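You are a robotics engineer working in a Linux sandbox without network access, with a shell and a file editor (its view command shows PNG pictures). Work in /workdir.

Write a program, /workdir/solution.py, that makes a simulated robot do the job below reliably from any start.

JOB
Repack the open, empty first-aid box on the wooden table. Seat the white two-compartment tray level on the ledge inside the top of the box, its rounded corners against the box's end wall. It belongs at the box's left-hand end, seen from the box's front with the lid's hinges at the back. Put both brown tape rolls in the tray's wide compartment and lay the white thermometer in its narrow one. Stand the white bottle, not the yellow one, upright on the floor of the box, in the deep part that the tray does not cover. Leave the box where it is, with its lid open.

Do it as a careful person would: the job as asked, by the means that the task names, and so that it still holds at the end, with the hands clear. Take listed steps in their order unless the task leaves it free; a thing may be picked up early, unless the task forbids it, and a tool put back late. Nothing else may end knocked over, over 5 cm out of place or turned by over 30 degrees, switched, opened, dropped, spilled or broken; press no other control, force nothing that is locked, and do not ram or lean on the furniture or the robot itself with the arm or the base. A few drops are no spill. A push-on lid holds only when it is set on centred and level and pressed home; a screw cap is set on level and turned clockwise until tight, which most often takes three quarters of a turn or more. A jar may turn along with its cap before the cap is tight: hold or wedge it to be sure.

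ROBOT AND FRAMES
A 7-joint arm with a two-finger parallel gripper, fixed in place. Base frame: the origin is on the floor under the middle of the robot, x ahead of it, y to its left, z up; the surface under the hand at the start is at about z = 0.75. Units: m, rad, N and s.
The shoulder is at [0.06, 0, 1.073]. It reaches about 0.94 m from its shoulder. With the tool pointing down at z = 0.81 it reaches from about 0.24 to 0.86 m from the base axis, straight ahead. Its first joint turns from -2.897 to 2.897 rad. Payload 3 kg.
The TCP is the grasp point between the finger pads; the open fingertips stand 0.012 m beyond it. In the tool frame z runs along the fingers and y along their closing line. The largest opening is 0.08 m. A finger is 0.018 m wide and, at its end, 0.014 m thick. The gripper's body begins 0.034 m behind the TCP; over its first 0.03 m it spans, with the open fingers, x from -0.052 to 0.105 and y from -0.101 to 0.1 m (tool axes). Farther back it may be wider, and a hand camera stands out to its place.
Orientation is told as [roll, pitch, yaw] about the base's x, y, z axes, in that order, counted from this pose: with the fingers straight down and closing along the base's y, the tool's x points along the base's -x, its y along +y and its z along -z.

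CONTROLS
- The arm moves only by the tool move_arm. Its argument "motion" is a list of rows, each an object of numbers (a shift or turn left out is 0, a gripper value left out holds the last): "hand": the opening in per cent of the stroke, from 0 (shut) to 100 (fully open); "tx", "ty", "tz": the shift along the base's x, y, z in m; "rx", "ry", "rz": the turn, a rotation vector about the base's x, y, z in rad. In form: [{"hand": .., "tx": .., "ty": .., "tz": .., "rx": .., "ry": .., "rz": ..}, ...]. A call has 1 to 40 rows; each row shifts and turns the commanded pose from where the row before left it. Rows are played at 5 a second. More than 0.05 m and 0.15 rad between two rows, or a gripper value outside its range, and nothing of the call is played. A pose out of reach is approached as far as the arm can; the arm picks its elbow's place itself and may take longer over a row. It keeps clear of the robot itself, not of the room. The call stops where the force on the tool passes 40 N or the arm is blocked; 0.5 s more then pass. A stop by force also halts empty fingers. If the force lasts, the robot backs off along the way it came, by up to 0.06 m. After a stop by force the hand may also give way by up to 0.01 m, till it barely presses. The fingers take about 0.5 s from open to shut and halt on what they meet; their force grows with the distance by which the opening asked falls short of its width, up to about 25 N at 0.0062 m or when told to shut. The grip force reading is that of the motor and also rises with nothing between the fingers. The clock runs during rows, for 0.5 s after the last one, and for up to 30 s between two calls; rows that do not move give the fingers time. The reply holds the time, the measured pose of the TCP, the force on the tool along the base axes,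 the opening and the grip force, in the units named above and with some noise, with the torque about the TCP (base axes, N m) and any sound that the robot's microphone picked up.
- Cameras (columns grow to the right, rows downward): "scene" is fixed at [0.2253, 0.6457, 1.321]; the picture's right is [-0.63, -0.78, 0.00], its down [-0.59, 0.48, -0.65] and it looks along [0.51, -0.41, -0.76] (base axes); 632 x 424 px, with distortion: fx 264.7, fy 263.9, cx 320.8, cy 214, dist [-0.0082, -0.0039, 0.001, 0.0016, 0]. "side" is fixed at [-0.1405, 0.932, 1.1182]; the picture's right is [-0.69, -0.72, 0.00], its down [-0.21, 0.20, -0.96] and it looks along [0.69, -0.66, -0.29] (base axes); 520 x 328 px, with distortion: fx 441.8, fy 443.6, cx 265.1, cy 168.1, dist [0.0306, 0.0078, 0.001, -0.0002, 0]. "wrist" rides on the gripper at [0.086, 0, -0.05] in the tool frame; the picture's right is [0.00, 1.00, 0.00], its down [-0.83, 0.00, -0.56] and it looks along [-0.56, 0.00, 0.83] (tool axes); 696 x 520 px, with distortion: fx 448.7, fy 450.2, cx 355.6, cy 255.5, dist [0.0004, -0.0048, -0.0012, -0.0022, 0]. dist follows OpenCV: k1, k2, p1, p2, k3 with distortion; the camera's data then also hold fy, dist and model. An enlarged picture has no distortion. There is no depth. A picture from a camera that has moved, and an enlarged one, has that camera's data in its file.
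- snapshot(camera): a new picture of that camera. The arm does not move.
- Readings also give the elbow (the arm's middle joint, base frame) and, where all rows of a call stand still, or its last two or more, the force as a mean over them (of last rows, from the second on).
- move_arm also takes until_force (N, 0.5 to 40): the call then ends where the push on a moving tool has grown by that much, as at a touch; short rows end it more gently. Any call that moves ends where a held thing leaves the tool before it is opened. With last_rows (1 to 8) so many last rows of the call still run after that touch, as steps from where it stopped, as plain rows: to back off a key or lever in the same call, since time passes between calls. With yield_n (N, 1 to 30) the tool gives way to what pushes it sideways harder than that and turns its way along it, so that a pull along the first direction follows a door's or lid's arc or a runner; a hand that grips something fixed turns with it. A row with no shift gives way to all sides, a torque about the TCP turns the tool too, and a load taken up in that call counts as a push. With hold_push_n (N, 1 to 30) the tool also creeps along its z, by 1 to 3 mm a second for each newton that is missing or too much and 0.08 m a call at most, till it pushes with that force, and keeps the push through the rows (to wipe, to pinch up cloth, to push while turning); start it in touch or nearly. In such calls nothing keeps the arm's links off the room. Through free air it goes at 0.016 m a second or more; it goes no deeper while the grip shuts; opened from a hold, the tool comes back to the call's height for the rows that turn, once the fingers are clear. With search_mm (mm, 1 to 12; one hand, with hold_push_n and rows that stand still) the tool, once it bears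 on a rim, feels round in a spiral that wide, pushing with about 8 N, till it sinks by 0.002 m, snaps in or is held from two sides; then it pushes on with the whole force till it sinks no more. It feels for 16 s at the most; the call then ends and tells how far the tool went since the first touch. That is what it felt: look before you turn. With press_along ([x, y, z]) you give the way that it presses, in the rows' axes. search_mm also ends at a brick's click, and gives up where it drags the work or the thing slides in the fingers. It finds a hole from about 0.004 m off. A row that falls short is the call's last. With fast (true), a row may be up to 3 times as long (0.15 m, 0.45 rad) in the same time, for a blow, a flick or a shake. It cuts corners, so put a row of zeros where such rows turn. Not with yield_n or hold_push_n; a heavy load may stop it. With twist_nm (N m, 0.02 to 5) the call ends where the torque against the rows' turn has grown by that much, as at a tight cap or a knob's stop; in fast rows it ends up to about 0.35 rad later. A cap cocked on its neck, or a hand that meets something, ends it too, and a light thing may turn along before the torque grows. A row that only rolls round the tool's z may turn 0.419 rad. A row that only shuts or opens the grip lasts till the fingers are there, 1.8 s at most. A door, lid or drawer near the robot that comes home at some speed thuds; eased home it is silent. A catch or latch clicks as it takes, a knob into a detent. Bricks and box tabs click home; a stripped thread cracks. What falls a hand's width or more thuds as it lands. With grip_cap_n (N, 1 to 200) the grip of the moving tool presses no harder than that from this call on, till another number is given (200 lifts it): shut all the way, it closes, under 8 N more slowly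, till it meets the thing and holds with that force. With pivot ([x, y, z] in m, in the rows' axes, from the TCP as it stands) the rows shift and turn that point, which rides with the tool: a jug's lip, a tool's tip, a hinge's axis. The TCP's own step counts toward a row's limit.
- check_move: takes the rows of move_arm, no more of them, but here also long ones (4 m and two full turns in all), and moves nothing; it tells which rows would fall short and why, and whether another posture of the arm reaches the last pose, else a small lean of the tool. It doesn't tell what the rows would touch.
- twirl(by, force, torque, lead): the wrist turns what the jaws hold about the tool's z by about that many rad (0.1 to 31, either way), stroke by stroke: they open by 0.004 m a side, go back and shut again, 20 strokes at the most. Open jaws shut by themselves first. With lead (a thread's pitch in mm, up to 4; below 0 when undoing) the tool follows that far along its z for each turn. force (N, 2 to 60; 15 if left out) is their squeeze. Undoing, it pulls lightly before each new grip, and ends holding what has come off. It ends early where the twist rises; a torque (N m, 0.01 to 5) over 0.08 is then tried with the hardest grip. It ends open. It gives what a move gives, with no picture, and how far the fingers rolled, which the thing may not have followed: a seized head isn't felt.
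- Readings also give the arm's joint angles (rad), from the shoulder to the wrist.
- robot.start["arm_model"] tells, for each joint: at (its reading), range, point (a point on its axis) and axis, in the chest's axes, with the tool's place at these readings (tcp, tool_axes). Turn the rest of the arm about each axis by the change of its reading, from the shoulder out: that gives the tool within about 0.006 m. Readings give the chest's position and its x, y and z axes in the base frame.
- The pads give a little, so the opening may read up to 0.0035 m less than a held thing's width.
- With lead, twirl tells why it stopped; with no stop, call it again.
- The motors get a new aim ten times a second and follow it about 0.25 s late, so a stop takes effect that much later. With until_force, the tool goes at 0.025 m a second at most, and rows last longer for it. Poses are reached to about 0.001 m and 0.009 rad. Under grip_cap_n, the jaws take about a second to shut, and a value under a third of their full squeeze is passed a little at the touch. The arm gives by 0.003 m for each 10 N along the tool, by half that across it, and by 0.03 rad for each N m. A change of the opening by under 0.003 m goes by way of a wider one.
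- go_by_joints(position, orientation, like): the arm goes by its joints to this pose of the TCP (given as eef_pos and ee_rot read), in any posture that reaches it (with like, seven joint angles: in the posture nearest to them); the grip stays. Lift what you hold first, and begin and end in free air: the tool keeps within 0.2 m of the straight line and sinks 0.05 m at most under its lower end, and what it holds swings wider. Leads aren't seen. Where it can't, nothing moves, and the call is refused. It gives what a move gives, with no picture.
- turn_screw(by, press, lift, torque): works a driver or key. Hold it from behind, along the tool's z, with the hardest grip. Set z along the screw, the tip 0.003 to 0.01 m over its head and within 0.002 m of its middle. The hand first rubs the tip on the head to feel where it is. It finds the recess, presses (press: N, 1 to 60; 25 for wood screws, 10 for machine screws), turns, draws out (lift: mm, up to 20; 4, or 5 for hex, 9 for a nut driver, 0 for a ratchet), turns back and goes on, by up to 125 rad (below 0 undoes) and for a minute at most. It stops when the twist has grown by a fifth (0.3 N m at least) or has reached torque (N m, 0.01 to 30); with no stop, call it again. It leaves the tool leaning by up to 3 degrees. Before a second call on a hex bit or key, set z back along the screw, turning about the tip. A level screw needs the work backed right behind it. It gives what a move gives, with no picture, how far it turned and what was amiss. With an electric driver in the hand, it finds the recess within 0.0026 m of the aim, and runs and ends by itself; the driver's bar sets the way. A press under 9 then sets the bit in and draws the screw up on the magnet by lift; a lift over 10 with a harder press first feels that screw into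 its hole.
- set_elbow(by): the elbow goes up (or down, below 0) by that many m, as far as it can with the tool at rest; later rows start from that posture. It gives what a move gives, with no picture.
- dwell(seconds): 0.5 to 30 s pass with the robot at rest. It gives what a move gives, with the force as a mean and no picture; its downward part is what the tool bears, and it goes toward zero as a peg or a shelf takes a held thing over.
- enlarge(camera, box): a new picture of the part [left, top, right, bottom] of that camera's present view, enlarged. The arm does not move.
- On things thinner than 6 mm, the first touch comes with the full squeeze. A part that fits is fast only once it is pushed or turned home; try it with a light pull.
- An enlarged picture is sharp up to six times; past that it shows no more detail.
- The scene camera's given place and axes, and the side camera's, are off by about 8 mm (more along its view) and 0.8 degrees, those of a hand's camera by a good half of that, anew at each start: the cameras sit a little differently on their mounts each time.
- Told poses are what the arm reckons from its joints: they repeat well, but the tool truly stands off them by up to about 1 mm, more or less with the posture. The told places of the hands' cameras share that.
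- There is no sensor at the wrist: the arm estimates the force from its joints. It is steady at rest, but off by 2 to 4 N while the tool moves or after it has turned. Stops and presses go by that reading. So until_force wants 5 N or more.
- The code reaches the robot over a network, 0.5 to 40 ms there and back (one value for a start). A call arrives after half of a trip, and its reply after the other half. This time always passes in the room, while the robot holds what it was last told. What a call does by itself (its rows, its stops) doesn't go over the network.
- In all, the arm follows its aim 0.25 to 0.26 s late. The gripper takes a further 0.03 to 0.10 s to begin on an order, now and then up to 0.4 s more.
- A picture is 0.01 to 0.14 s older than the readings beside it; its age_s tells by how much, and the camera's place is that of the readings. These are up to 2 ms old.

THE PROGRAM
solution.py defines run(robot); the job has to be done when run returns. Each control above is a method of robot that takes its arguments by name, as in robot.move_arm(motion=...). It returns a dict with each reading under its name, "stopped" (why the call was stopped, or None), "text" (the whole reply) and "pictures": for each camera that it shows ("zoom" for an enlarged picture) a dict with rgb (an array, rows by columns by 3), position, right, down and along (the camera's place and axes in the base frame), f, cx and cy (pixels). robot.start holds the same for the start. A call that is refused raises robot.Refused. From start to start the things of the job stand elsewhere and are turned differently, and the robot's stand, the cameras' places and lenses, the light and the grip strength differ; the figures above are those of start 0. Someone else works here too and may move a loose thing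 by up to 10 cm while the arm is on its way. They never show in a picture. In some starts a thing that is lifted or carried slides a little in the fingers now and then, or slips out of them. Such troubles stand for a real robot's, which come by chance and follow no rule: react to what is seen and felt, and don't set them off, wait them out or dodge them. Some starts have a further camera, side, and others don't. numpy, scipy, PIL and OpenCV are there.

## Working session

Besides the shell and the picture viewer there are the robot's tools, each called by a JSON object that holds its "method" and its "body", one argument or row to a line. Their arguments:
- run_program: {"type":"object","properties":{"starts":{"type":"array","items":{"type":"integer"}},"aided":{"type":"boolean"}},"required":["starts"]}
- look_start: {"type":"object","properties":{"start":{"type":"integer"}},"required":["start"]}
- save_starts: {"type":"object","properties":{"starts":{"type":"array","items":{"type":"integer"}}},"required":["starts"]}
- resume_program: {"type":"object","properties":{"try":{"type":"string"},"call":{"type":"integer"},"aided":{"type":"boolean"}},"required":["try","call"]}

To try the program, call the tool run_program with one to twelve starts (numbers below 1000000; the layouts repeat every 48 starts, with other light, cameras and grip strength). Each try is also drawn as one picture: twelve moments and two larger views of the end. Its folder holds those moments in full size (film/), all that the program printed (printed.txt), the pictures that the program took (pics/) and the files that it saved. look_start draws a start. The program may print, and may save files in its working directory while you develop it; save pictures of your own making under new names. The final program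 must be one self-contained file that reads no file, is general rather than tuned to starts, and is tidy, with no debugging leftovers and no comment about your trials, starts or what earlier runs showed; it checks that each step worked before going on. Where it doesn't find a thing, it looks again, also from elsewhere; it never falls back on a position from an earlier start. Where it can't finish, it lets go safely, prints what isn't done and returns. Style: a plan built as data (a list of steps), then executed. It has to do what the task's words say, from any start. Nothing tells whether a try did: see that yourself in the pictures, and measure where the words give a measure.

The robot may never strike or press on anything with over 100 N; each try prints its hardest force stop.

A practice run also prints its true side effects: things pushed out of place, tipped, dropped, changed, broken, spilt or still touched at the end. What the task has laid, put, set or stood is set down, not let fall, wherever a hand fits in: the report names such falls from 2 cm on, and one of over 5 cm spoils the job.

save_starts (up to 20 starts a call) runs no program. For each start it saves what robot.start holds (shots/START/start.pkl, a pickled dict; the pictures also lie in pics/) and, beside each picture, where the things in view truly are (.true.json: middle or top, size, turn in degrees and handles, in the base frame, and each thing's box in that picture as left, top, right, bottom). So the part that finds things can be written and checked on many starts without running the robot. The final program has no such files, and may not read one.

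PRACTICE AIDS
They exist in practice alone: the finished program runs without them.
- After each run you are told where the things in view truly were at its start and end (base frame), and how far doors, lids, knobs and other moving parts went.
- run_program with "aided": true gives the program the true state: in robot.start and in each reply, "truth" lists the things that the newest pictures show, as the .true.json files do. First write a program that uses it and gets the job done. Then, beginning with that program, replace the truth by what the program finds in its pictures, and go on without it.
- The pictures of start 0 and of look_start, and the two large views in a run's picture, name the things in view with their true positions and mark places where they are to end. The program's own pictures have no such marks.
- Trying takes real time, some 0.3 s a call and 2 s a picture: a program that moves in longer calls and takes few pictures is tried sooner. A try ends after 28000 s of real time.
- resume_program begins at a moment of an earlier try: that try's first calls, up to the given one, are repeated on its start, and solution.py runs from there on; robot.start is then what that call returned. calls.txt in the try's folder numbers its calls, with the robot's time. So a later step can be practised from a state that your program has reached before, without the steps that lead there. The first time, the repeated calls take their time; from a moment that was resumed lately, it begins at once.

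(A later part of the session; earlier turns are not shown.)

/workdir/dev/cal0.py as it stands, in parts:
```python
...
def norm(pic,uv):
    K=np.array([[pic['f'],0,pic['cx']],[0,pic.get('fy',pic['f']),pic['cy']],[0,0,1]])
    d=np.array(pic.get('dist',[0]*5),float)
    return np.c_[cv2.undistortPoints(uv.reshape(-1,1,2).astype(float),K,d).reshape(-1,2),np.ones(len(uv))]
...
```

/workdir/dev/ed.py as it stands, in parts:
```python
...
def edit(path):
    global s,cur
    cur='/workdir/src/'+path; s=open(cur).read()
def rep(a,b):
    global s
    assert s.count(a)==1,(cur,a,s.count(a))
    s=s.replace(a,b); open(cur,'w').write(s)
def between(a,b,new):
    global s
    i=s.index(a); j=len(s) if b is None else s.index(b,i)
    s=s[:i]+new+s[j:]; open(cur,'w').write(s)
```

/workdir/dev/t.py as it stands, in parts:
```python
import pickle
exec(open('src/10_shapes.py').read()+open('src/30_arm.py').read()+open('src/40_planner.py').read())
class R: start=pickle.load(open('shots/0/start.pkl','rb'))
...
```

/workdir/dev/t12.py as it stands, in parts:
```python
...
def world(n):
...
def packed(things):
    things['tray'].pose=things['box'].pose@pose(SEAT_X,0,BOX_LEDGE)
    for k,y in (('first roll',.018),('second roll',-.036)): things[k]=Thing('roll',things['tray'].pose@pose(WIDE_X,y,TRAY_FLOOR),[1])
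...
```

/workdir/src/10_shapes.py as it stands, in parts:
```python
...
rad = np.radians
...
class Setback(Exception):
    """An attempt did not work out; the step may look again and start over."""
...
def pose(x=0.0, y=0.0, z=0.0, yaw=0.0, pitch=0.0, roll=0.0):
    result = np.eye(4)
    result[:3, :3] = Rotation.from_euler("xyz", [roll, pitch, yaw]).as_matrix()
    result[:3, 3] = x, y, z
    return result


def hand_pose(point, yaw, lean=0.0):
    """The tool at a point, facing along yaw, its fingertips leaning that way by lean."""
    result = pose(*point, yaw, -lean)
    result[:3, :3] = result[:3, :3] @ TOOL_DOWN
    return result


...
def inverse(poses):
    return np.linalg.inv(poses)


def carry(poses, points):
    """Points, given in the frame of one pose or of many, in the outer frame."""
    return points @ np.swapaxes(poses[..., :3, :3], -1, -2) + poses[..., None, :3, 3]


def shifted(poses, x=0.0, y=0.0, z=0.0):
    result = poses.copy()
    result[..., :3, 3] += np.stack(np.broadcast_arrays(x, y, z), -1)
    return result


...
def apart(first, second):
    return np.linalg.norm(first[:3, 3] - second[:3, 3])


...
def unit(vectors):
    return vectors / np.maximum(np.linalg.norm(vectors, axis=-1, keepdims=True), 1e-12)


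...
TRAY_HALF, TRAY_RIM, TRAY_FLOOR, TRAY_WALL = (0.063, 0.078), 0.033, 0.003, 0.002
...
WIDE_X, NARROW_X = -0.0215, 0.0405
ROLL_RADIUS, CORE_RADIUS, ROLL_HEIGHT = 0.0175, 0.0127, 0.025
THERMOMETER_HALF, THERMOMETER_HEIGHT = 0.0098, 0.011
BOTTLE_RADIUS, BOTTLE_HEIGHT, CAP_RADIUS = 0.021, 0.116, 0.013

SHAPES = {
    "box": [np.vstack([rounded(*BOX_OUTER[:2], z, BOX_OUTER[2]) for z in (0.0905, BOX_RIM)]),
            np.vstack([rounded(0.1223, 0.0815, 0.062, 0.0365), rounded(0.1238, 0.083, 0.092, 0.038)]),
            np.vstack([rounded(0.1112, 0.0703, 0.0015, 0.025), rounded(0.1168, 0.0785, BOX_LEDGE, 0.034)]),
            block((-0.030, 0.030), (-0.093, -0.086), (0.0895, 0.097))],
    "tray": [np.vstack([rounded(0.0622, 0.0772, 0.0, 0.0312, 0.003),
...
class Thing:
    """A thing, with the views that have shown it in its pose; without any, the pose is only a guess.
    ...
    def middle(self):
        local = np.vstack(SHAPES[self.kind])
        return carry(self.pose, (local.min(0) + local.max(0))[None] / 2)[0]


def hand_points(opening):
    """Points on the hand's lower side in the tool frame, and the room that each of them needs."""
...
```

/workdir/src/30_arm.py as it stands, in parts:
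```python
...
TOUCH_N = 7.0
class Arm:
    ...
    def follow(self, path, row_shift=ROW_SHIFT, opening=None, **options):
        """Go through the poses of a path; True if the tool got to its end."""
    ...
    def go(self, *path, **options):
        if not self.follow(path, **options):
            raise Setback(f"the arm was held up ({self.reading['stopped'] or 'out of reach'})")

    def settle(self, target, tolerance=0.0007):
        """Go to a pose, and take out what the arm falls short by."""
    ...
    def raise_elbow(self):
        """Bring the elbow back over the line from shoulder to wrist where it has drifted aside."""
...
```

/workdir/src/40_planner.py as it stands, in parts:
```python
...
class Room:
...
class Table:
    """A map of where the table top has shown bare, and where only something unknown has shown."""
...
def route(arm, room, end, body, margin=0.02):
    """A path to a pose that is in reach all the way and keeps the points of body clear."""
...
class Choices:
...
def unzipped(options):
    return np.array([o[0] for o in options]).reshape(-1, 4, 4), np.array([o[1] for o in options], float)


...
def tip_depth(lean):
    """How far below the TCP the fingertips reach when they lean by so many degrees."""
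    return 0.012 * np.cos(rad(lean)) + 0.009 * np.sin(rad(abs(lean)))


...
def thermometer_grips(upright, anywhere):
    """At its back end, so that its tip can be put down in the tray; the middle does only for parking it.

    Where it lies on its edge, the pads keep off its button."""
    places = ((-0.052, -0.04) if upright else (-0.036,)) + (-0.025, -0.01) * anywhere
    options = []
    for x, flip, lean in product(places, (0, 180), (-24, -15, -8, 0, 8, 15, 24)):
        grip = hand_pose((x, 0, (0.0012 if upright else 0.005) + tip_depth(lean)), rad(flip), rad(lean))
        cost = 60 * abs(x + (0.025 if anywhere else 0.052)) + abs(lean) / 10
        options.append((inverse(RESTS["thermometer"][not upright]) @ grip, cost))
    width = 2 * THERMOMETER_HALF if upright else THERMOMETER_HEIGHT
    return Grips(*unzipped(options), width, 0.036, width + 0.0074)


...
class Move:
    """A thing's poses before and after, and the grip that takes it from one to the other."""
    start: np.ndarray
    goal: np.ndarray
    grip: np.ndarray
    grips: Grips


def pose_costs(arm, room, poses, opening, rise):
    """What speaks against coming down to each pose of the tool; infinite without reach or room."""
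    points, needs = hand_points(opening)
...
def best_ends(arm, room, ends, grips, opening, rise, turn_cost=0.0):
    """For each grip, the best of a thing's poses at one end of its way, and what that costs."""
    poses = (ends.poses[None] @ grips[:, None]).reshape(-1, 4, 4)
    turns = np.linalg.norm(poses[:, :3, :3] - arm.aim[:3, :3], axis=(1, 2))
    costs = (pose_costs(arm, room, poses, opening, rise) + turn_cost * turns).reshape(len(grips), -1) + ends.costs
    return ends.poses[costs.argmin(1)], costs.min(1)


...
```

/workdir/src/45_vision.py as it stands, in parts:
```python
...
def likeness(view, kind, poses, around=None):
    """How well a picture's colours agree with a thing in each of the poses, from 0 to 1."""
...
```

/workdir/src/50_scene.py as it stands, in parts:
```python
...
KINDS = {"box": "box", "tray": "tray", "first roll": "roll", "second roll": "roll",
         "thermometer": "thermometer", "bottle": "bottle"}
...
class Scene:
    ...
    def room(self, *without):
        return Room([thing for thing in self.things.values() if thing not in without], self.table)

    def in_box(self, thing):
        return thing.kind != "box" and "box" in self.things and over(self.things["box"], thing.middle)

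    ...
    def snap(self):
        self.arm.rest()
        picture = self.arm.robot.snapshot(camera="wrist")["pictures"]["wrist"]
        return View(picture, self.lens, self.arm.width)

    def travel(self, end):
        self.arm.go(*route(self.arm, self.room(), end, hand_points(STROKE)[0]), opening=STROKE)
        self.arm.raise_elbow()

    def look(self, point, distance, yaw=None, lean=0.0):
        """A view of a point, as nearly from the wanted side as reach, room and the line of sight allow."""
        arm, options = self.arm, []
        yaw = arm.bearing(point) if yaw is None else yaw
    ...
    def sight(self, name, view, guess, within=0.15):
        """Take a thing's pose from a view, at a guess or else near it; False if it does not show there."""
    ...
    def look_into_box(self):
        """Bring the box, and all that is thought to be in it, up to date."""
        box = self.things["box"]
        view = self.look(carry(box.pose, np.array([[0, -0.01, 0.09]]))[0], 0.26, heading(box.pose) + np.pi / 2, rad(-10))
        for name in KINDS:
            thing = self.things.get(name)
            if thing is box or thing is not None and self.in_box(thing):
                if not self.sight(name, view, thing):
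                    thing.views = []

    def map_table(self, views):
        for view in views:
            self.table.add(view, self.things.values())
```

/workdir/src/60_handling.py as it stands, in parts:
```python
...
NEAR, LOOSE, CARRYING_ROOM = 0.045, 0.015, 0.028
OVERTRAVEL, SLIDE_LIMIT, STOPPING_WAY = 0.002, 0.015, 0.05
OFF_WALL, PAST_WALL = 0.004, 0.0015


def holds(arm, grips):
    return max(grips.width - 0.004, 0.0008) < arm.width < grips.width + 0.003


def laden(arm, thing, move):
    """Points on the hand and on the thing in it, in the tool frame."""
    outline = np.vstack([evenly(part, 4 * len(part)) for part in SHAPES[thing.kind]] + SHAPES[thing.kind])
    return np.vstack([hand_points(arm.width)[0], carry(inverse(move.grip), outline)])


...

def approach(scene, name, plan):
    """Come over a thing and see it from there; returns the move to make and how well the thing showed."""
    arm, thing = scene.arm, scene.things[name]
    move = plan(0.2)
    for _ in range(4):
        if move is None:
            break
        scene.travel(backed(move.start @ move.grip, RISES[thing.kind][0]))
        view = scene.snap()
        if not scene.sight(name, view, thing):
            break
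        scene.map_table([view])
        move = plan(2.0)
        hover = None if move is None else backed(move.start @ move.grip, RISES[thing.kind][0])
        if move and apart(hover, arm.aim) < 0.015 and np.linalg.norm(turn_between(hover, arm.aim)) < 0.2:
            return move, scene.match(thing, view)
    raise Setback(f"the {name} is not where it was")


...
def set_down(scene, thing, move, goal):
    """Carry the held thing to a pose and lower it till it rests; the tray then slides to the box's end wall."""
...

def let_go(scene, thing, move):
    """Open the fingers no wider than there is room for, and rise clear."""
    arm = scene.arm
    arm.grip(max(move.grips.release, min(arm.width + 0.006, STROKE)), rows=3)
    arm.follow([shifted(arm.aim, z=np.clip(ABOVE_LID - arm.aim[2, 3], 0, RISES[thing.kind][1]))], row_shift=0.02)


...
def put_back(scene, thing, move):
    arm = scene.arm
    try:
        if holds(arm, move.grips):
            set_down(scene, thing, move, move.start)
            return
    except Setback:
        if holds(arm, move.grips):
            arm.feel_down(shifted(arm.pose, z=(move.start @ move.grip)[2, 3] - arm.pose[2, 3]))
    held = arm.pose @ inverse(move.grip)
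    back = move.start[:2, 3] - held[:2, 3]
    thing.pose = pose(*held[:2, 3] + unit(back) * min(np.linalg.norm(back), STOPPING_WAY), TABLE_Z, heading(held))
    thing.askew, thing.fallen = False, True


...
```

```bash
cd /workdir/dev && cat > t23.py <<'PYEOF'
from t12 import *
for n in (0,3,8,22,32,35):
    arm,things=world(n); packed(things); th=things['thermometer']; room=Room([t for t in things.values() if t is not th],Table())
    print(n)
    for x in (-.052,-.046,-.04,-.034,-.028):
        row=[]
        for slope in (15,18,21,24):
            opts=[]
            for yaw,gap in product((-90,90),(0,.003)):
                goal=pose(NARROW_X,0,0,rad(yaw),rad(slope)); rise=TRAY_FLOOR+gap-carry(goal,np.vstack(SHAPES['thermometer']))[:,2].min()
                opts.append((things['tray'].pose@shifted(goal,z=rise),1000*gap))
            G=np.array([hand_pose((x,0,.0012+tip_depth(l)),rad(f),rad(l)) for f in (0,180) for l in (-15,-8,0,8,15)])
            e,c=best_ends(arm,room,Choices(*unzipped(opts)),G,.027,.07); k=c.argmin()
            row.append(f"{slope}: {c[k]:4.1f} g{k} z{Thing('thermometer',e[k]).middle[2]:.3f}")
        print('  ',x,' | '.join(row))
PYEOF
python3 t23.py
```

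```text
0
   -0.052 15:  inf g0 z0.835 | 18:  1.9 g4 z0.838 | 21:  0.6 g4 z0.841 | 24:  0.2 g4 z0.844
   -0.046 15:  inf g0 z0.835 | 18:  2.9 g4 z0.838 | 21:  0.9 g4 z0.841 | 24:  0.4 g4 z0.844
   -0.04 15:  inf g0 z0.835 | 18:  5.2 g4 z0.841 | 21:  1.6 g4 z0.841 | 24:  0.6 g5 z0.844
   -0.034 15:  inf g0 z0.835 | 18:  inf g0 z0.838 | 21:  2.6 g4 z0.841 | 24:  1.0 g5 z0.844
   -0.028 15:  inf g0 z0.835 | 18:  inf g0 z0.838 | 21:  5.2 g5 z0.844 | 24:  1.7 g5 z0.844
3
   -0.052 15:  inf g0 z0.835 | 18:  1.9 g4 z0.838 | 21:  0.5 g4 z0.841 | 24:  0.2 g4 z0.844
   -0.046 15:  inf g0 z0.835 | 18:  2.9 g4 z0.838 | 21:  0.9 g4 z0.841 | 24:  0.3 g4 z0.844
   -0.04 15:  inf g0 z0.835 | 18:  5.2 g4 z0.841 | 21:  1.5 g4 z0.841 | 24:  0.5 g5 z0.844
   -0.034 15:  inf g0 z0.835 | 18:  inf g0 z0.838 | 21:  2.6 g4 z0.841 | 24:  1.0 g5 z0.844
   -0.028 15:  inf g0 z0.835 | 18:  inf g0 z0.838 | 21:  5.1 g5 z0.844 | 24:  1.7 g5 z0.844
8
   -0.052 15:  inf g0 z0.835 | 18:  1.9 g4 z0.838 | 21:  0.6 g4 z0.841 | 24:  0.3 g6 z0.844
   -0.046 15:  inf g0 z0.835 | 18:  3.0 g4 z0.838 | 21:  1.0 g4 z0.841 | 24:  0.5 g6 z0.844
   -0.04 15:  inf g0 z0.835 | 18:  5.3 g4 z0.841 | 21:  1.7 g4 z0.841 | 24:  0.8 g5 z0.844
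   -0.034 15:  inf g0 z0.835 | 18:  inf g0 z0.838 | 21:  2.8 g4 z0.841 | 24:  1.1 g5 z0.844
   -0.028 15:  inf g0 z0.835 | 18:  inf g0 z0.838 | 21:  5.4 g5 z0.844 | 24:  1.8 g5 z0.844
22
   -0.052 15:  inf g0 z0.835 | 18:  1.9 g4 z0.838 | 21:  0.5 g4 z0.841 | 24:  0.2 g4 z0.844
   -0.046 15:  inf g0 z0.835 | 18:  2.9 g4 z0.838 | 21:  0.9 g4 z0.841 | 24:  0.3 g4 z0.844
   -0.04 15:  inf g0 z0.835 | 18:  5.2 g4 z0.841 | 21:  1.5 g4 z0.841 | 24:  0.5 g5 z0.844
   -0.034 15:  inf g0 z0.835 | 18:  inf g0 z0.838 | 21:  2.6 g4 z0.841 | 24:  1.0 g5 z0.844
   -0.028 15:  inf g0 z0.835 | 18:  inf g0 z0.838 | 21:  5.1 g5 z0.844 | 24:  1.7 g5 z0.844
32
   -0.052 15:  inf g0 z0.835 | 18:  2.9 g4 z0.838 | 21:  1.4 g1 z0.841 | 24:  0.6 g1 z0.844
   -0.046 15:  inf g0 z0.835 | 18:  6.1 g0 z0.841 | 21:  2.0 g1 z0.841 | 24:  0.9 g1 z0.844
   -0.04 15:  inf g0 z0.835 | 18:  inf g0 z0.838 | 21:  3.2 g1 z0.841 | 24:  1.4 g1 z0.844
   -0.034 15:  inf g0 z0.835 | 18:  inf g0 z0.838 | 21:  5.7 g1 z0.844 | 24:  2.2 g1 z0.844
   -0.028 15:  inf g0 z0.835 | 18:  inf g0 z0.838 | 21:  inf g0 z0.841 | 24:  3.2 g3 z0.844
35
   -0.052 15:  inf g0 z0.835 | 18:  3.0 g4 z0.838 | 21:  1.4 g1 z0.841 | 24:  0.6 g1 z0.844
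   -0.046 15:  inf g0 z0.835 | 18:  6.1 g0 z0.841 | 21:  2.0 g1 z0.841 | 24:  0.9 g1 z0.844
   -0.04 15:  inf g0 z0.835 | 18:  inf g0 z0.838 | 21:  3.2 g1 z0.841 | 24:  1.4 g1 z0.844
   -0.034 15:  inf g0 z0.835 | 18:  inf g0 z0.838 | 21:  5.7 g1 z0.844 | 24:  2.2 g1 z0.844
   -0.028 15:  inf g0 z0.835 | 18:  inf g0 z0.838 | 21:  inf g0 z0.841 | 24:  3.3 g3 z0.844
```

```bash
cd /workdir/dev && python3 - <<'PYEOF'
import ed
ed.edit('40_planner.py')
ed.rep('''    places = ((-0.052, -0.04) if upright else (-0.036,)) + (-0.025, -0.01) * anywhere''','''    places = ((-0.052, -0.046, -0.04) if upright else (-0.036,)) + (-0.025, -0.01) * anywhere''')
ed.rep('''        cost = 60 * abs(x + (0.025 if anywhere else 0.052)) + abs(lean) / 10''','''        cost = 150 * abs(x + (0.02 if anywhere else 0.04)) + abs(lean) / 8''')
ed.rep('''    """A thing's poses before and after, and the grip that takes it from one to the other."""
    start: np.ndarray
    goal: np.ndarray
    grip: np.ndarray
    grips: Grips
''','''    """A thing's poses before and after, and the grip that takes it from one to the other.

    Should the thing turn between the pads, hanging is its pose in the tool frame."""
    start: np.ndarray
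    goal: np.ndarray
    grip: np.ndarray
    grips: Grips
    hanging: np.ndarray = None
''')
ed.edit('60_handling.py')
ed.rep('''OFF_WALL, PAST_WALL = 0.004, 0.0015
''','''OFF_WALL, PAST_WALL = 0.004, 0.0015
PINCH, SWING_LIMIT = pose(z=0.007), rad(14)
''')
ed.rep('''    return np.vstack([hand_points(arm.width)[0], carry(inverse(move.grip), outline)])
''','''    held = inverse(move.grip) if move.hanging is None else move.hanging
    return np.vstack([hand_points(arm.width)[0], carry(held, outline)])
''')
ed.rep('''def approach(scene, name, plan):''','''def check_unswung(scene, thing, move):
    """Stop if a thing that is held near its end has turned down between the pads."""
    view, slides = scene.snap(), (0.0, -0.006, 0.006)
    swings = list(product(rad(np.arange(-150, 151, 3)), slides, slides))
    held = np.array([PINCH @ pose(x, 0, z, pitch=angle) for angle, x, z in swings]) @ inverse(move.grip @ PINCH)
    scores = likeness(view, thing.kind, view.tool @ held)
    far = np.array([abs(angle) > SWING_LIMIT for angle, _, _ in swings])
    if scores[far].max() > max(0.6, scores[~far].max() + 0.1):
        move.hanging = held[scores.argmax()]
        raise Setback(f"the {thing.kind} has turned in the fingers")


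def approach(scene, name, plan):''')
ed.rep('''    arm.raise_elbow()
    arm.settle(shifted(end, *OFF_WALL * aside, NEAR))
''','''    arm.raise_elbow()
    if thing.kind == "thermometer":
        check_unswung(scene, thing, move)
    arm.settle(shifted(end, *OFF_WALL * aside, NEAR))
''')
ed.rep('''def let_go(scene, thing, move):''','''def lay_back(scene, thing, move):
    """Bring a hanging thing down on its tip where it came from, and lay it over in an arc about that tip."""
    arm, grip = scene.arm, move.start @ move.grip
    pinch, tip = (grip @ PINCH)[:3, 3], np.array([THERMOMETER_TIP])
    lying, hanging = (carry(frame, tip)[0] - pinch for frame in (move.start, grip @ move.hanging))
    length, way = np.linalg.norm(hanging), unit(hanging * [1, 1, 0])
    foot = (way * length + lying * [1, 1, 0]) / 2
    arc = [shifted(grip, *foot - way * length * np.cos(angle) + [0, 0, length * np.sin(angle)])
           for angle in np.linspace(np.arcsin(-hanging[2] / length), 0, 8)]
    arm.go(*route(arm, scene.room(thing), shifted(arc[0], z=0.03), laden(arm, thing, move), CARRYING_ROOM))
    arm.follow(arc, row_shift=0.01, until_force=2 * TOUCH_N)
    thing.pose = move.start


def let_go(scene, thing, move):''')
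ed.rep('''        if holds(arm, move.grips):
            set_down(scene, thing, move, move.start)
            return
''','''        if holds(arm, move.grips):
            return set_down(scene, thing, move, move.start) if move.hanging is None else lay_back(scene, thing, move)
''')
ed.edit('10_shapes.py')
ed.rep('''THERMOMETER_HALF, THERMOMETER_HEIGHT = 0.0098, 0.011
''','''THERMOMETER_HALF, THERMOMETER_HEIGHT, THERMOMETER_TIP = 0.0098, 0.011, (0.064, 0.0, 0.0055)
''')
ed.edit('50_scene.py')
ed.between('''        for name in KINDS:
            thing = self.things.get(name)
            if thing is box''','''    def map_table''','''        inside, before = [name for name in KINDS if name in self.things and self.in_box(self.things[name])], box.pose
        if not self.sight("box", view, box):
            box.views = []
        for name in inside:
            thing = self.things[name]
            if apart(box.pose, before) > 0.002:
                thing.pose, thing.views = box.pose @ inverse(before) @ thing.pose, []
            if not self.sight(name, view, thing):
                thing.views = []

''')
PYEOF
cat > /workdir/dev/chaos.txt <<'EOF2'
dict(steps=[0,3], events={'thermometer': ('loosen', 0.0, 0.9)}, cap=1)
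EOF2
cd /workdir && dev/build.sh dev/trace.py dev/chaos.py
```

```text
1837 solution.py
```

{"method": "run_program", "body": {
  "starts": [48,49,50,52,53,54,55,57],
  "aided": true
}}

```text
start 48: the program ran to its end; ended at 203 s after 116 calls; force stops 0; side effects: none; picture: runs/024_start48/film.png
truly, at the start (base frame, m): lift-out tray middle [0.509, 0.246, 0.766], turned -72.0 degrees; first-aid box ledge top [0.777, 0.294, 0.814], turned -89.0 degrees; plaster tape roll middle [0.512, 0.38, 0.762], turned -105.0 degrees; wide tray well top [0.503, 0.265, 0.753], turned -72.0 degrees; plaster tape roll middle [0.36, 0.618, 0.762], turned -140.0 degrees; digital thermometer middle [0.465, 0.655, 0.755], turned 10.0 degrees; narrow tray well top [0.522, 0.208, 0.753], turned -72.0 degrees; alcohol bottle middle [0.29, 0.299, 0.806], turned -104.0 degrees; bottle cap middle [0.29, 0.299, 0.857], turned -104.0 degrees; thermometer button middle [0.412, 0.646, 0.762], slid to -0.0 (shut 0.0, open 0.001)
truly, at the end (base frame, m): lift-out tray middle [0.777, 0.293, 0.831], turned -89.0 degrees; first-aid box ledge top [0.777, 0.294, 0.814], turned -89.0 degrees; plaster tape roll middle [0.512, 0.38, 0.762], turned -105.0 degrees; wide tray well top [0.777, 0.313, 0.817], turned -89.0 degrees; plaster tape roll middle [0.36, 0.618, 0.762], turned -140.0 degrees; digital thermometer middle [0.774, 0.252, 0.823], turned -179.0 degrees; narrow tray well top [0.778, 0.253, 0.817], turned -89.0 degrees; alcohol bottle middle [0.29, 0.299, 0.806], turned -104.0 degrees; bottle cap middle [0.29, 0.299, 0.857], turned -104.0 degrees; long wrapped bandage middle [0.517, 0.084, 0.762]; torn foil wrapper middle [0.612, 0.031, 0.753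], its own corners [[0.592, 0.101, 0.75], [0.531, 0.041, 0.762], [0.636, -0.049, 0.77], [0.684, 0.022, 0.759]], 100% lying open; torn paper sleeve middle [0.641, 0.064, 0.754], its own corners [[0.612, 0.088, 0.754], [0.63, 0.032, 0.759], [0.674, 0.042, 0.765], [0.654, 0.098, 0.76]], 100% lying open; paper scrap middle [0.578, -0.033, 0.754], its own corners [[0.557, -0.039, 0.75], [0.589, -0.052, 0.75], [0.593, -0.03, 0.755], [0.568, -0.014, 0.75]], 100% lying open; bottle cap middle [0.76, -0.043, 0.839], turned -58.0 degrees; clear case lid middle [0.559, -0.148, 0.778], turned to -0.0 degrees (shut 0.0, open 95.0); short wrapped bandage middle [0.671, -0.055, 0.763]
truly, parts that move: thermometer button slides from 0 (shut) to 1 (open) mm: -0 at the start, -0 to -0 on the way, -0 at the end; clear case lid turns from 0 (shut) to 95 (open) degrees: -0 at the start, -0 to -0 on the way, -0 at the end; red latch turns from 0 (shut) to 70 (open) degrees: 70.7 at the start, 70.7 to 70.7 on the way, 70.7 at the end; first-aid box lid turns from 0 (shut) to 90 (open) degrees: 107.7 at the start, 107.7 to 107.8 on the way, 107.8 at the end; red carry handle turns from 0 (shut) to 90 (open) degrees: 0.3 at the start, 0.3 to 0.3 on the way, 0.3 at the end
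The box is packed.

start 49: the program ran to its end; ended at 167 s after 106 calls; force stops 0; side effects: digital thermometer was let fall 2 cm into its place; picture: runs/024_start49/film.png
truly, at the start (base frame, m): lift-out tray middle [0.523, 0.245, 0.766], turned -44.0 degrees; first-aid box ledge top [0.777, 0.294, 0.814], turned -89.0 degrees; plaster tape roll middle [0.499, 0.427, 0.762], turned 34.0 degrees; wide tray well top [0.509, 0.259, 0.753], turned -44.0 degrees; plaster tape roll middle [0.36, 0.623, 0.762], turned -75.0 degrees; digital thermometer middle [0.312, 0.412, 0.755], turned -79.0 degrees; narrow tray well top [0.552, 0.217, 0.753], turned -44.0 degrees; alcohol bottle middle [0.231, 0.319, 0.806], turned 126.0 degrees; clear case lid middle [0.56, -0.148, 0.778], turned to -0.0 degrees (shut 0.0, open 95.0); paper scrap middle [0.578, -0.033, 0.754], its own corners [[0.557, -0.039, 0.75], [0.589, -0.052, 0.75], [0.593, -0.03, 0.755], [0.568, -0.014, 0.75]], 100% lying open; long wrapped bandage middle [0.516, 0.084, 0.762]; iodine swab sachet middle [0.57, -0.131, 0.758]; alcohol swab sachet middle [0.575, -0.125, 0.756]; torn foil wrapper middle [0.612, 0.031, 0.753], its own corners [[0.592, 0.102, 0.75], [0.531, 0.041, 0.762], [0.636, -0.049, 0.77], [0.684, 0.022, 0.759]], 100% lying open; clear plastic case middle [0.559, -0.148, 0.761], turned -118.0 degrees; carton flap middle [0.649, -0.12, 0.771], turned to -0.0 degrees (shut 0.0, open 88.0)
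truly, at the end (base frame, m): lift-out tray middle [0.775, 0.294, 0.831], turned -90.0 degrees; first-aid box ledge top [0.775, 0.295, 0.814], turned -90.0 degrees; plaster tape roll middle [0.499, 0.427, 0.762], turned 34.0 degrees; wide tray well top [0.775, 0.314, 0.817], turned -90.0 degrees; plaster tape roll middle [0.36, 0.623, 0.762], turned -75.0 degrees; digital thermometer middle [0.78, 0.252, 0.823], turned -179.0 degrees; narrow tray well top [0.775, 0.254, 0.817], turned -90.0 degrees; alcohol bottle middle [0.231, 0.319, 0.806], turned 126.0 degrees; long wrapped bandage middle [0.516, 0.084, 0.762]; bottle cap middle [0.231, 0.319, 0.857], turned 126.0 degrees; torn foil wrapper middle [0.612, 0.031, 0.753], its own corners [[0.592, 0.102, 0.75], [0.531, 0.041, 0.762], [0.636, -0.049, 0.77], [0.684, 0.022, 0.759]], 100% lying open; torn paper sleeve middle [0.641, 0.064, 0.754], its own corners [[0.612, 0.088, 0.754], [0.63, 0.032, 0.759], [0.674, 0.042, 0.765], [0.654, 0.098, 0.76]], 100% lying open; paper scrap middle [0.578, -0.033, 0.754], its own corners [[0.557, -0.039, 0.75], [0.589, -0.052, 0.75], [0.593, -0.03, 0.755], [0.568, -0.014, 0.75]], 100% lying open; bottle cap middle [0.76, -0.043, 0.839], turned -58.0 degrees; clear case lid middle [0.56, -0.148, 0.778], turned to -0.0 degrees (shut 0.0, open 95.0); short wrapped bandage middle [0.671, -0.055, 0.763]
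truly, parts that move: clear case lid turns from 0 (shut) to 95 (open) degrees: -0 at the start, -0 to -0 on the way, -0 at the end; carton flap turns from 0 (shut) to 88 (open) degrees: -0 at the start, -0 to -0 on the way, -0 at the end; thermometer button slides from 0 (shut) to 1 (open) mm: -0 at the start, -0 to -0 on the way, -0 at the end; red latch turns from 0 (shut) to 70 (open) degrees: 70.7 at the start, 70.7 to 70.7 on the way, 70.7 at the end; first-aid box lid turns from 0 (shut) to 90 (open) degrees: 107.7 at the start, 107.7 to 109.1 on the way, 109.1 at the end; red carry handle turns from 0 (shut) to 90 (open) degrees: 0.3 at the start, 0.3 to 0.3 on the way, 0.3 at the end
The box is packed.

start 50: the program ran to its end; ended at 446 s after 328 calls; force stops 0; side effects: none; picture: runs/024_start50/film.png
truly, at the start (base frame, m): lift-out tray middle [0.574, 0.249, 0.766], turned 58.0 degrees; first-aid box ledge top [0.777, 0.294, 0.814], turned -89.0 degrees; plaster tape roll middle [0.531, 0.438, 0.762], turned -147.0 degrees; wide tray well top [0.563, 0.232, 0.753], turned 58.0 degrees; plaster tape roll middle [0.301, 0.602, 0.762], turned -2.0 degrees; digital thermometer middle [0.385, 0.531, 0.755], turned 99.0 degrees; narrow tray well top [0.595, 0.283, 0.753], turned 58.0 degrees; alcohol bottle middle [0.307, 0.484, 0.806], turned 114.0 degrees; bottle cap middle [0.307, 0.484, 0.857], turned 114.0 degrees
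truly, at the end (base frame, m): lift-out tray middle [0.777, 0.294, 0.831], turned -89.0 degrees; first-aid box ledge top [0.777, 0.296, 0.814], turned -90.0 degrees; plaster tape roll middle [0.531, 0.438, 0.762], turned -147.0 degrees; wide tray well top [0.776, 0.314, 0.817], turned -89.0 degrees; plaster tape roll middle [0.301, 0.602, 0.762], turned -2.0 degrees; digital thermometer middle [0.783, 0.266, 0.827], turned 177.0 degrees; narrow tray well top [0.777, 0.254, 0.817], turned -89.0 degrees; alcohol bottle middle [0.243, 0.468, 0.806], turned 114.0 degrees; long wrapped bandage middle [0.517, 0.084, 0.762]; torn foil wrapper middle [0.612, 0.031, 0.753], its own corners [[0.592, 0.101, 0.75], [0.531, 0.041, 0.762], [0.636, -0.049, 0.77], [0.684, 0.022, 0.759]], 100% lying open; torn paper sleeve middle [0.641, 0.064, 0.754], its own corners [[0.612, 0.088, 0.754], [0.63, 0.032, 0.759], [0.674, 0.042, 0.765], [0.654, 0.098, 0.76]], 100% lying open; paper scrap middle [0.578, -0.033, 0.754], its own corners [[0.557, -0.039, 0.75], [0.589, -0.052, 0.75], [0.593, -0.03, 0.755], [0.568, -0.014, 0.75]], 100% lying open; bottle cap middle [0.76, -0.043, 0.839], turned -58.0 degrees; short wrapped bandage middle [0.671, -0.055, 0.763]; paper scrap middle [0.737, 0.104, 0.753], its own corners [[0.738, 0.127, 0.751], [0.717, 0.099, 0.751], [0.735, 0.082, 0.753], [0.754, 0.109, 0.75]], 100% lying open; clear case lid middle [0.559, -0.148, 0.778], turned to -0.0 degrees (shut 0.0, open 95.0)
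truly, parts that move: clear case lid turns from 0 (shut) to 95 (open) degrees: -0 at the start, -0 to -0 on the way, -0 at the end; red latch turns from 0 (shut) to 70 (open) degrees: 70.7 at the start, 70.7 to 70.7 on the way, 70.7 at the end; first-aid box lid turns from 0 (shut) to 90 (open) degrees: 107.7 at the start, 107.7 to 108.6 on the way, 108.6 at the end; red carry handle turns from 0 (shut) to 90 (open) degrees: 0.3 at the start, 0.3 to 0.4 on the way, 0.4 at the end; thermometer button slides from 0 (shut) to 1 (open) mm: -0 at the start, -0 to -0 on the way, -0 at the end
Not done: lay the thermometer in the narrow compartment.

start 52: the program ran to its end; ended at 198 s after 117 calls; force stops 0; side effects: none; picture: runs/024_start52/film.png
truly, at the start (base frame, m): lift-out tray middle [0.611, 0.206, 0.766], turned 74.0 degrees; first-aid box ledge top [0.827, 0.244, 0.814], turned -89.0 degrees; plaster tape roll middle [0.524, 0.567, 0.762], turned 81.0 degrees; wide tray well top [0.605, 0.187, 0.753], turned 74.0 degrees; plaster tape roll middle [0.457, 0.417, 0.762], turned 81.0 degrees; digital thermometer middle [0.344, 0.604, 0.755], turned -115.0 degrees; narrow tray well top [0.622, 0.244, 0.753], turned 74.0 degrees; alcohol bottle middle [0.359, 0.306, 0.806], turned 165.0 degrees; bottle cap middle [0.359, 0.306, 0.857], turned 165.0 degrees; long wrapped bandage middle [0.567, 0.034, 0.762]; long gauze roll middle [0.719, 0.39, 0.763]
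truly, at the end (base frame, m): lift-out tray middle [0.826, 0.244, 0.831], turned -90.0 degrees; first-aid box ledge top [0.826, 0.245, 0.814], turned -90.0 degrees; plaster tape roll middle [0.524, 0.567, 0.762], turned 81.0 degrees; wide tray well top [0.826, 0.264, 0.817], turned -90.0 degrees; plaster tape roll middle [0.457, 0.417, 0.762], turned 81.0 degrees; digital thermometer middle [0.831, 0.203, 0.823], turned -179.0 degrees; narrow tray well top [0.826, 0.204, 0.817], turned -90.0 degrees; alcohol bottle middle [0.359, 0.306, 0.806], turned 165.0 degrees; bottle cap middle [0.359, 0.306, 0.857], turned 165.0 degrees; long wrapped bandage middle [0.567, 0.034, 0.762]; torn foil wrapper middle [0.662, -0.019, 0.753], its own corners [[0.642, 0.051, 0.75], [0.581, -0.009, 0.762], [0.686, -0.099, 0.77], [0.734, -0.028, 0.759]], 100% lying open; torn paper sleeve middle [0.691, 0.014, 0.754], its own corners [[0.662, 0.038, 0.754], [0.68, -0.018, 0.759], [0.724, -0.008, 0.765], [0.704, 0.047, 0.76]], 100% lying open; paper scrap middle [0.628, -0.083, 0.754], its own corners [[0.607, -0.089, 0.75], [0.639, -0.102, 0.75], [0.643, -0.08, 0.755], [0.618, -0.064, 0.75]], 100% lying open
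truly, parts that move: red latch turns from 0 (shut) to 70 (open) degrees: 70.7 at the start, 70.7 to 70.7 on the way, 70.7 at the end; first-aid box lid turns from 0 (shut) to 90 (open) degrees: 107.7 at the start, 107.7 to 109 on the way, 109 at the end; red carry handle turns from 0 (shut) to 90 (open) degrees: 0.3 at the start, 0.3 to 0.3 on the way, 0.3 at the end; thermometer button slides from 0 (shut) to 1 (open) mm: -0 at the start, -0 to -0 on the way, -0 at the end
The box is packed.

start 53: the program ran to its end; ended at 188 s after 121 calls; force stops 0; side effects: none; picture: runs/024_start53/film.png
truly, at the start (base frame, m): lift-out tray middle [0.515, 0.394, 0.766], turned -172.0 degrees; first-aid box ledge top [0.777, 0.294, 0.814], turned -89.0 degrees; plaster tape roll middle [0.472, 0.626, 0.762], turned 17.0 degrees; wide tray well top [0.535, 0.397, 0.753], turned -172.0 degrees; plaster tape roll middle [0.444, 0.169, 0.762], turned 16.0 degrees; digital thermometer middle [0.341, 0.362, 0.755], turned -118.0 degrees; narrow tray well top [0.475, 0.388, 0.753], turned -172.0 degrees; alcohol bottle middle [0.251, 0.4, 0.806], turned -43.0 degrees; long wrapped bandage middle [0.517, 0.084, 0.762]; bottle cap middle [0.251, 0.4, 0.857], turned -43.0 degrees; torn paper sleeve middle [0.641, 0.064, 0.754], its own corners [[0.612, 0.088, 0.754], [0.63, 0.032, 0.759], [0.674, 0.042, 0.765], [0.654, 0.098, 0.76]], 100% lying open; torn foil wrapper middle [0.612, 0.031, 0.753], its own corners [[0.592, 0.101, 0.75], [0.531, 0.041, 0.762], [0.636, -0.049, 0.77], [0.684, 0.022, 0.759]], 100% lying open; first-aid box middle [0.78, 0.239, 0.802], turned -89.0 degrees; paper scrap middle [0.578, -0.033, 0.754], its own corners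 [[0.557, -0.039, 0.75], [0.589, -0.052, 0.75], [0.593, -0.03, 0.755], [0.568, -0.014, 0.75]], 100% lying open
truly, at the end (base frame, m): lift-out tray middle [0.777, 0.294, 0.831], turned -89.0 degrees; first-aid box ledge top [0.777, 0.295, 0.814], turned -90.0 degrees; plaster tape roll middle [0.472, 0.626, 0.762], turned 17.0 degrees; wide tray well top [0.777, 0.314, 0.817], turned -89.0 degrees; plaster tape roll middle [0.444, 0.169, 0.762], turned 16.0 degrees; digital thermometer middle [0.412, 0.348, 0.755], turned -163.0 degrees; narrow tray well top [0.777, 0.254, 0.817], turned -89.0 degrees; alcohol bottle middle [0.251, 0.4, 0.806], turned -43.0 degrees; bottle cap middle [0.251, 0.4, 0.857], turned -43.0 degrees; thermometer button middle [0.463, 0.364, 0.762], slid to -0.0 (shut 0.0, open 0.001); long wrapped bandage middle [0.517, 0.084, 0.762]; torn paper sleeve middle [0.641, 0.064, 0.754], its own corners [[0.612, 0.088, 0.754], [0.63, 0.032, 0.759], [0.674, 0.042, 0.765], [0.654, 0.098, 0.76]], 100% lying open; torn foil wrapper middle [0.612, 0.031, 0.753], its own corners [[0.592, 0.101, 0.75], [0.531, 0.041, 0.762], [0.636, -0.049, 0.77], [0.684, 0.022, 0.759]], 100% lying open; first-aid box middle [0.78, 0.24, 0.802], turned -90.0 degrees; short gauze roll middle [0.702, 0.392, 0.764]; paper scrap middle [0.578, -0.033, 0.754], its own corners [[0.557, -0.039, 0.75], [0.589, -0.052, 0.75], [0.593, -0.03, 0.755], [0.568, -0.014, 0.75]], 100% lying open
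truly, parts that move: thermometer button slides from 0 (shut) to 1 (open) mm: -0 at the start, -0 to -0 on the way, -0 at the end; clear case lid turns from 0 (shut) to 95 (open) degrees: -0 at the start, -0 to -0 on the way, -0 at the end; red latch turns from 0 (shut) to 70 (open) degrees: 70.7 at the start, 70.7 to 70.7 on the way, 70.7 at the end; first-aid box lid turns from 0 (shut) to 90 (open) degrees: 107.7 at the start, 107.7 to 108.2 on the way, 108.2 at the end; red carry handle turns from 0 (shut) to 90 (open) degrees: 0.3 at the start, 0.3 to 0.3 on the way, 0.3 at the end
Not done: lay the thermometer in the narrow compartment; take the hand clear.

start 54: the program ran to its end; ended at 161 s after 96 calls; force stops 0; side effects: none; picture: runs/024_start54/film.png
truly, at the start (base frame, m): lift-out tray middle [0.58, 0.286, 0.766], turned -99.0 degrees; first-aid box ledge top [0.827, 0.294, 0.814], turned -89.0 degrees; plaster tape roll middle [0.622, 0.529, 0.762], turned 178.0 degrees; wide tray well top [0.583, 0.306, 0.753], turned -99.0 degrees; plaster tape roll middle [0.309, 0.31, 0.762], turned 31.0 degrees; digital thermometer middle [0.426, 0.582, 0.755], turned -58.0 degrees; narrow tray well top [0.574, 0.246, 0.753], turned -99.0 degrees; alcohol bottle middle [0.374, 0.475, 0.806], turned -27.0 degrees; first-aid box well top [0.829, 0.183, 0.753], turned -89.0 degrees; clear case lid middle [0.61, -0.148, 0.778], turned to -0.0 degrees (shut 0.0, open 95.0); iodine swab sachet middle [0.62, -0.131, 0.758]; clear plastic case middle [0.609, -0.148, 0.761], turned -118.0 degrees; alcohol swab sachet middle [0.625, -0.125, 0.756]; alcohol swab sachet middle [0.596, -0.173, 0.756]; paper scrap middle [0.628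, -0.033, 0.754], its own corners [[0.607, -0.039, 0.75], [0.639, -0.052, 0.75], [0.643, -0.03, 0.755], [0.618, -0.014, 0.75]], 100% lying open; cough syrup carton middle [0.665, -0.184, 0.771], turned -28.0 degrees
truly, at the end (base frame, m): lift-out tray middle [0.826, 0.294, 0.831], turned -89.0 degrees; first-aid box ledge top [0.826, 0.295, 0.814], turned -89.0 degrees; plaster tape roll middle [0.622, 0.529, 0.762], turned 178.0 degrees; wide tray well top [0.826, 0.314, 0.817], turned -89.0 degrees; plaster tape roll middle [0.309, 0.31, 0.762], turned 31.0 degrees; digital thermometer middle [0.823, 0.253, 0.823], turned -179.0 degrees; narrow tray well top [0.827, 0.254, 0.817], turned -89.0 degrees; alcohol bottle middle [0.374, 0.475, 0.806], turned -27.0 degrees; first-aid box well top [0.827, 0.183, 0.753], turned -89.0 degrees; long wrapped bandage middle [0.566, 0.084, 0.762]; torn foil wrapper middle [0.662, 0.031, 0.753], its own corners [[0.642, 0.102, 0.75], [0.581, 0.041, 0.762], [0.686, -0.049, 0.77], [0.734, 0.022, 0.759]], 100% lying open; paper scrap middle [0.628, -0.033, 0.754], its own corners [[0.607, -0.039, 0.75], [0.639, -0.052, 0.75], [0.643, -0.03, 0.755], [0.618, -0.014, 0.75]], 100% lying open; torn paper sleeve middle [0.691, 0.064, 0.754], its own corners [[0.662, 0.088, 0.754], [0.68, 0.032, 0.759], [0.724, 0.042, 0.765], [0.704, 0.098, 0.76]], 100% lying open; bottle cap middle [0.374, 0.475, 0.857], turned -27.0 degrees; clear case lid middle [0.61, -0.148, 0.778], turned to -0.0 degrees (shut 0.0, open 95.0)
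truly, parts that move: clear case lid turns from 0 (shut) to 95 (open) degrees: -0 at the start, -0 to -0 on the way, -0 at the end; red latch turns from 0 (shut) to 70 (open) degrees: 70.7 at the start, 70.7 to 70.7 on the way, 70.7 at the end; first-aid box lid turns from 0 (shut) to 90 (open) degrees: 107.7 at the start, 107.7 to 108.4 on the way, 108.4 at the end; red carry handle turns from 0 (shut) to 90 (open) degrees: 0.3 at the start, 0.3 to 0.3 on the way, 0.3 at the end; thermometer button slides from 0 (shut) to 1 (open) mm: -0 at the start, -0 to -0 on the way, -0 at the end
The box is packed.

start 55: the program ran to its end; ended at 209 s after 131 calls; force stops 0; side effects: none; picture: runs/024_start55/film.png
truly, at the start (base frame, m): lift-out tray middle [0.54, 0.27, 0.766], turned -90.0 degrees; first-aid box ledge top [0.777, 0.294, 0.814], turned -89.0 degrees; plaster tape roll middle [0.556, 0.4, 0.762], turned 23.0 degrees; wide tray well top [0.54, 0.29, 0.753], turned -90.0 degrees; plaster tape roll middle [0.317, 0.455, 0.762], turned -6.0 degrees; digital thermometer middle [0.425, 0.481, 0.755], turned 59.0 degrees; narrow tray well top [0.54, 0.23, 0.753], turned -90.0 degrees; alcohol bottle middle [0.42, 0.153, 0.806], turned -143.0 degrees; bottle cap middle [0.42, 0.153, 0.857], turned -143.0 degrees; thermometer button middle [0.398, 0.435, 0.762], slid to -0.0 (shut 0.0, open 0.001); long wrapped bandage middle [0.517, 0.084, 0.762]; long gauze roll middle [0.669, 0.44, 0.763]; short gauze roll middle [0.702, 0.392, 0.764]
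truly, at the end (base frame, m): lift-out tray middle [0.772, 0.293, 0.831], turned -90.0 degrees; first-aid box ledge top [0.772, 0.295, 0.814], turned -90.0 degrees; plaster tape roll middle [0.556, 0.4, 0.762], turned 23.0 degrees; wide tray well top [0.772, 0.313, 0.817], turned -90.0 degrees; plaster tape roll middle [0.317, 0.455, 0.762], turned -6.0 degrees; digital thermometer middle [0.785, 0.253, 0.836], turned -179.0 degrees; narrow tray well top [0.772, 0.253, 0.817], turned -90.0 degrees; alcohol bottle middle [0.42, 0.153, 0.806], turned -143.0 degrees; bottle cap middle [0.42, 0.153, 0.857], turned -143.0 degrees; long wrapped bandage middle [0.517, 0.084, 0.762]; torn foil wrapper middle [0.612, 0.031, 0.753], its own corners [[0.592, 0.101, 0.75], [0.531, 0.041, 0.762], [0.636, -0.049, 0.77], [0.684, 0.022, 0.759]], 100% lying open; torn paper sleeve middle [0.641, 0.064, 0.754], its own corners [[0.612, 0.088, 0.754], [0.63, 0.032, 0.759], [0.674, 0.042, 0.765], [0.654, 0.098, 0.76]], 100% lying open; paper scrap middle [0.578, -0.033, 0.754], its own corners [[0.557, -0.039, 0.75], [0.589, -0.052, 0.75], [0.593, -0.03, 0.755], [0.568, -0.014, 0.75]], 100% lying open; bottle cap middle [0.76, -0.043, 0.839], turned -58.0 degrees; clear case lid middle [0.559, -0.148, 0.778], turned to -0.0 degrees (shut 0.0, open 95.0); short wrapped bandage middle [0.671, -0.055, 0.763]
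truly, parts that move: thermometer button slides from 0 (shut) to 1 (open) mm: -0 at the start, -0 to -0 on the way, -0 at the end; clear case lid turns from 0 (shut) to 95 (open) degrees: -0 at the start, -0 to -0 on the way, -0 at the end; red latch turns from 0 (shut) to 70 (open) degrees: 70.7 at the start, 70.7 to 70.7 on the way, 70.7 at the end; first-aid box lid turns from 0 (shut) to 90 (open) degrees: 107.7 at the start, 107.7 to 110.7 on the way, 110.7 at the end; red carry handle turns from 0 (shut) to 90 (open) degrees: 0.3 at the start, 0.3 to 0.3 on the way, 0.3 at the end
The box is packed.

start 57: the program ran to its end; ended at 273 s after 172 calls; force stops 0; side effects: none; picture: runs/024_start57/film.png
truly, at the start (base frame, m): lift-out tray middle [0.559, 0.284, 0.766], turned -117.0 degrees; first-aid box ledge top [0.777, 0.294, 0.814], turned -89.0 degrees; plaster tape roll middle [0.624, 0.527, 0.762], turned 56.0 degrees; wide tray well top [0.568, 0.302, 0.753], turned -117.0 degrees; plaster tape roll middle [0.396, 0.479, 0.762], turned 22.0 degrees; digital thermometer middle [0.327, 0.643, 0.755], turned 101.0 degrees; narrow tray well top [0.541, 0.248, 0.753], turned -117.0 degrees; alcohol bottle middle [0.38, 0.072, 0.806], turned 96.0 degrees; first-aid box well top [0.779, 0.183, 0.753], turned -89.0 degrees; bottle cap middle [0.38, 0.072, 0.857], turned 96.0 degrees; long wrapped bandage middle [0.517, 0.084, 0.762]; paper scrap middle [0.578, -0.033, 0.754], its own corners [[0.557, -0.039, 0.75], [0.589, -0.052, 0.75], [0.593, -0.03, 0.755], [0.568, -0.014, 0.75]], 100% lying open; torn foil wrapper middle [0.612, 0.031, 0.753], its own corners [[0.592, 0.101, 0.75], [0.531, 0.041, 0.762], [0.636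, -0.049, 0.77], [0.684, 0.022, 0.759]], 100% lying open; clear case lid middle [0.559, -0.148, 0.778], turned to -0.0 degrees (shut 0.0, open 95.0); torn paper sleeve middle [0.641, 0.064, 0.754], its own corners [[0.612, 0.088, 0.754], [0.63, 0.032, 0.759], [0.674, 0.042, 0.765], [0.654, 0.098, 0.76]], 100% lying open; iodine swab sachet middle [0.57, -0.131, 0.758]
truly, at the end (base frame, m): lift-out tray middle [0.776, 0.294, 0.831], turned -89.0 degrees; first-aid box ledge top [0.776, 0.295, 0.814], turned -90.0 degrees; plaster tape roll middle [0.624, 0.527, 0.762], turned 56.0 degrees; wide tray well top [0.776, 0.314, 0.817], turned -89.0 degrees; plaster tape roll middle [0.396, 0.479, 0.762], turned 22.0 degrees; digital thermometer middle [0.771, 0.254, 0.823], turned 180.0 degrees; narrow tray well top [0.776, 0.254, 0.817], turned -89.0 degrees; alcohol bottle middle [0.38, 0.072, 0.806], turned 96.0 degrees; first-aid box well top [0.775, 0.184, 0.753], turned -90.0 degrees; bottle cap middle [0.38, 0.072, 0.857], turned 96.0 degrees; long wrapped bandage middle [0.517, 0.084, 0.762]; torn foil wrapper middle [0.612, 0.031, 0.753], its own corners [[0.592, 0.101, 0.75], [0.531, 0.041, 0.762], [0.636, -0.049, 0.77], [0.684, 0.022, 0.759]], 100% lying open; torn paper sleeve middle [0.641, 0.064, 0.754], its own corners [[0.612, 0.088, 0.754], [0.63, 0.032, 0.759], [0.674, 0.042, 0.765], [0.654, 0.098, 0.76]], 100% lying open; paper scrap middle [0.578, -0.033, 0.754], its own corners [[0.557, -0.039, 0.75], [0.589, -0.052, 0.75], [0.593, -0.03, 0.755], [0.568, -0.014, 0.75]], 100% lying open; bottle cap middle [0.76, -0.043, 0.839], turned -58.0 degrees; clear case lid middle [0.559, -0.148, 0.778], turned to -0.0 degrees (shut 0.0, open 95.0)
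truly, parts that move: clear case lid turns from 0 (shut) to 95 (open) degrees: -0 at the start, -0 to -0 on the way, -0 at the end; red latch turns from 0 (shut) to 70 (open) degrees: 70.7 at the start, 70.7 to 70.7 on the way, 70.7 at the end; first-aid box lid turns from 0 (shut) to 90 (open) degrees: 107.7 at the start, 107.7 to 109.1 on the way, 109.1 at the end; red carry handle turns from 0 (shut) to 90 (open) degrees: 0.3 at the start, 0.3 to 0.3 on the way, 0.3 at the end; thermometer button slides from 0 (shut) to 1 (open) mm: -0 at the start, -0 to -0 on the way, -0 at the end
The box is packed.
```

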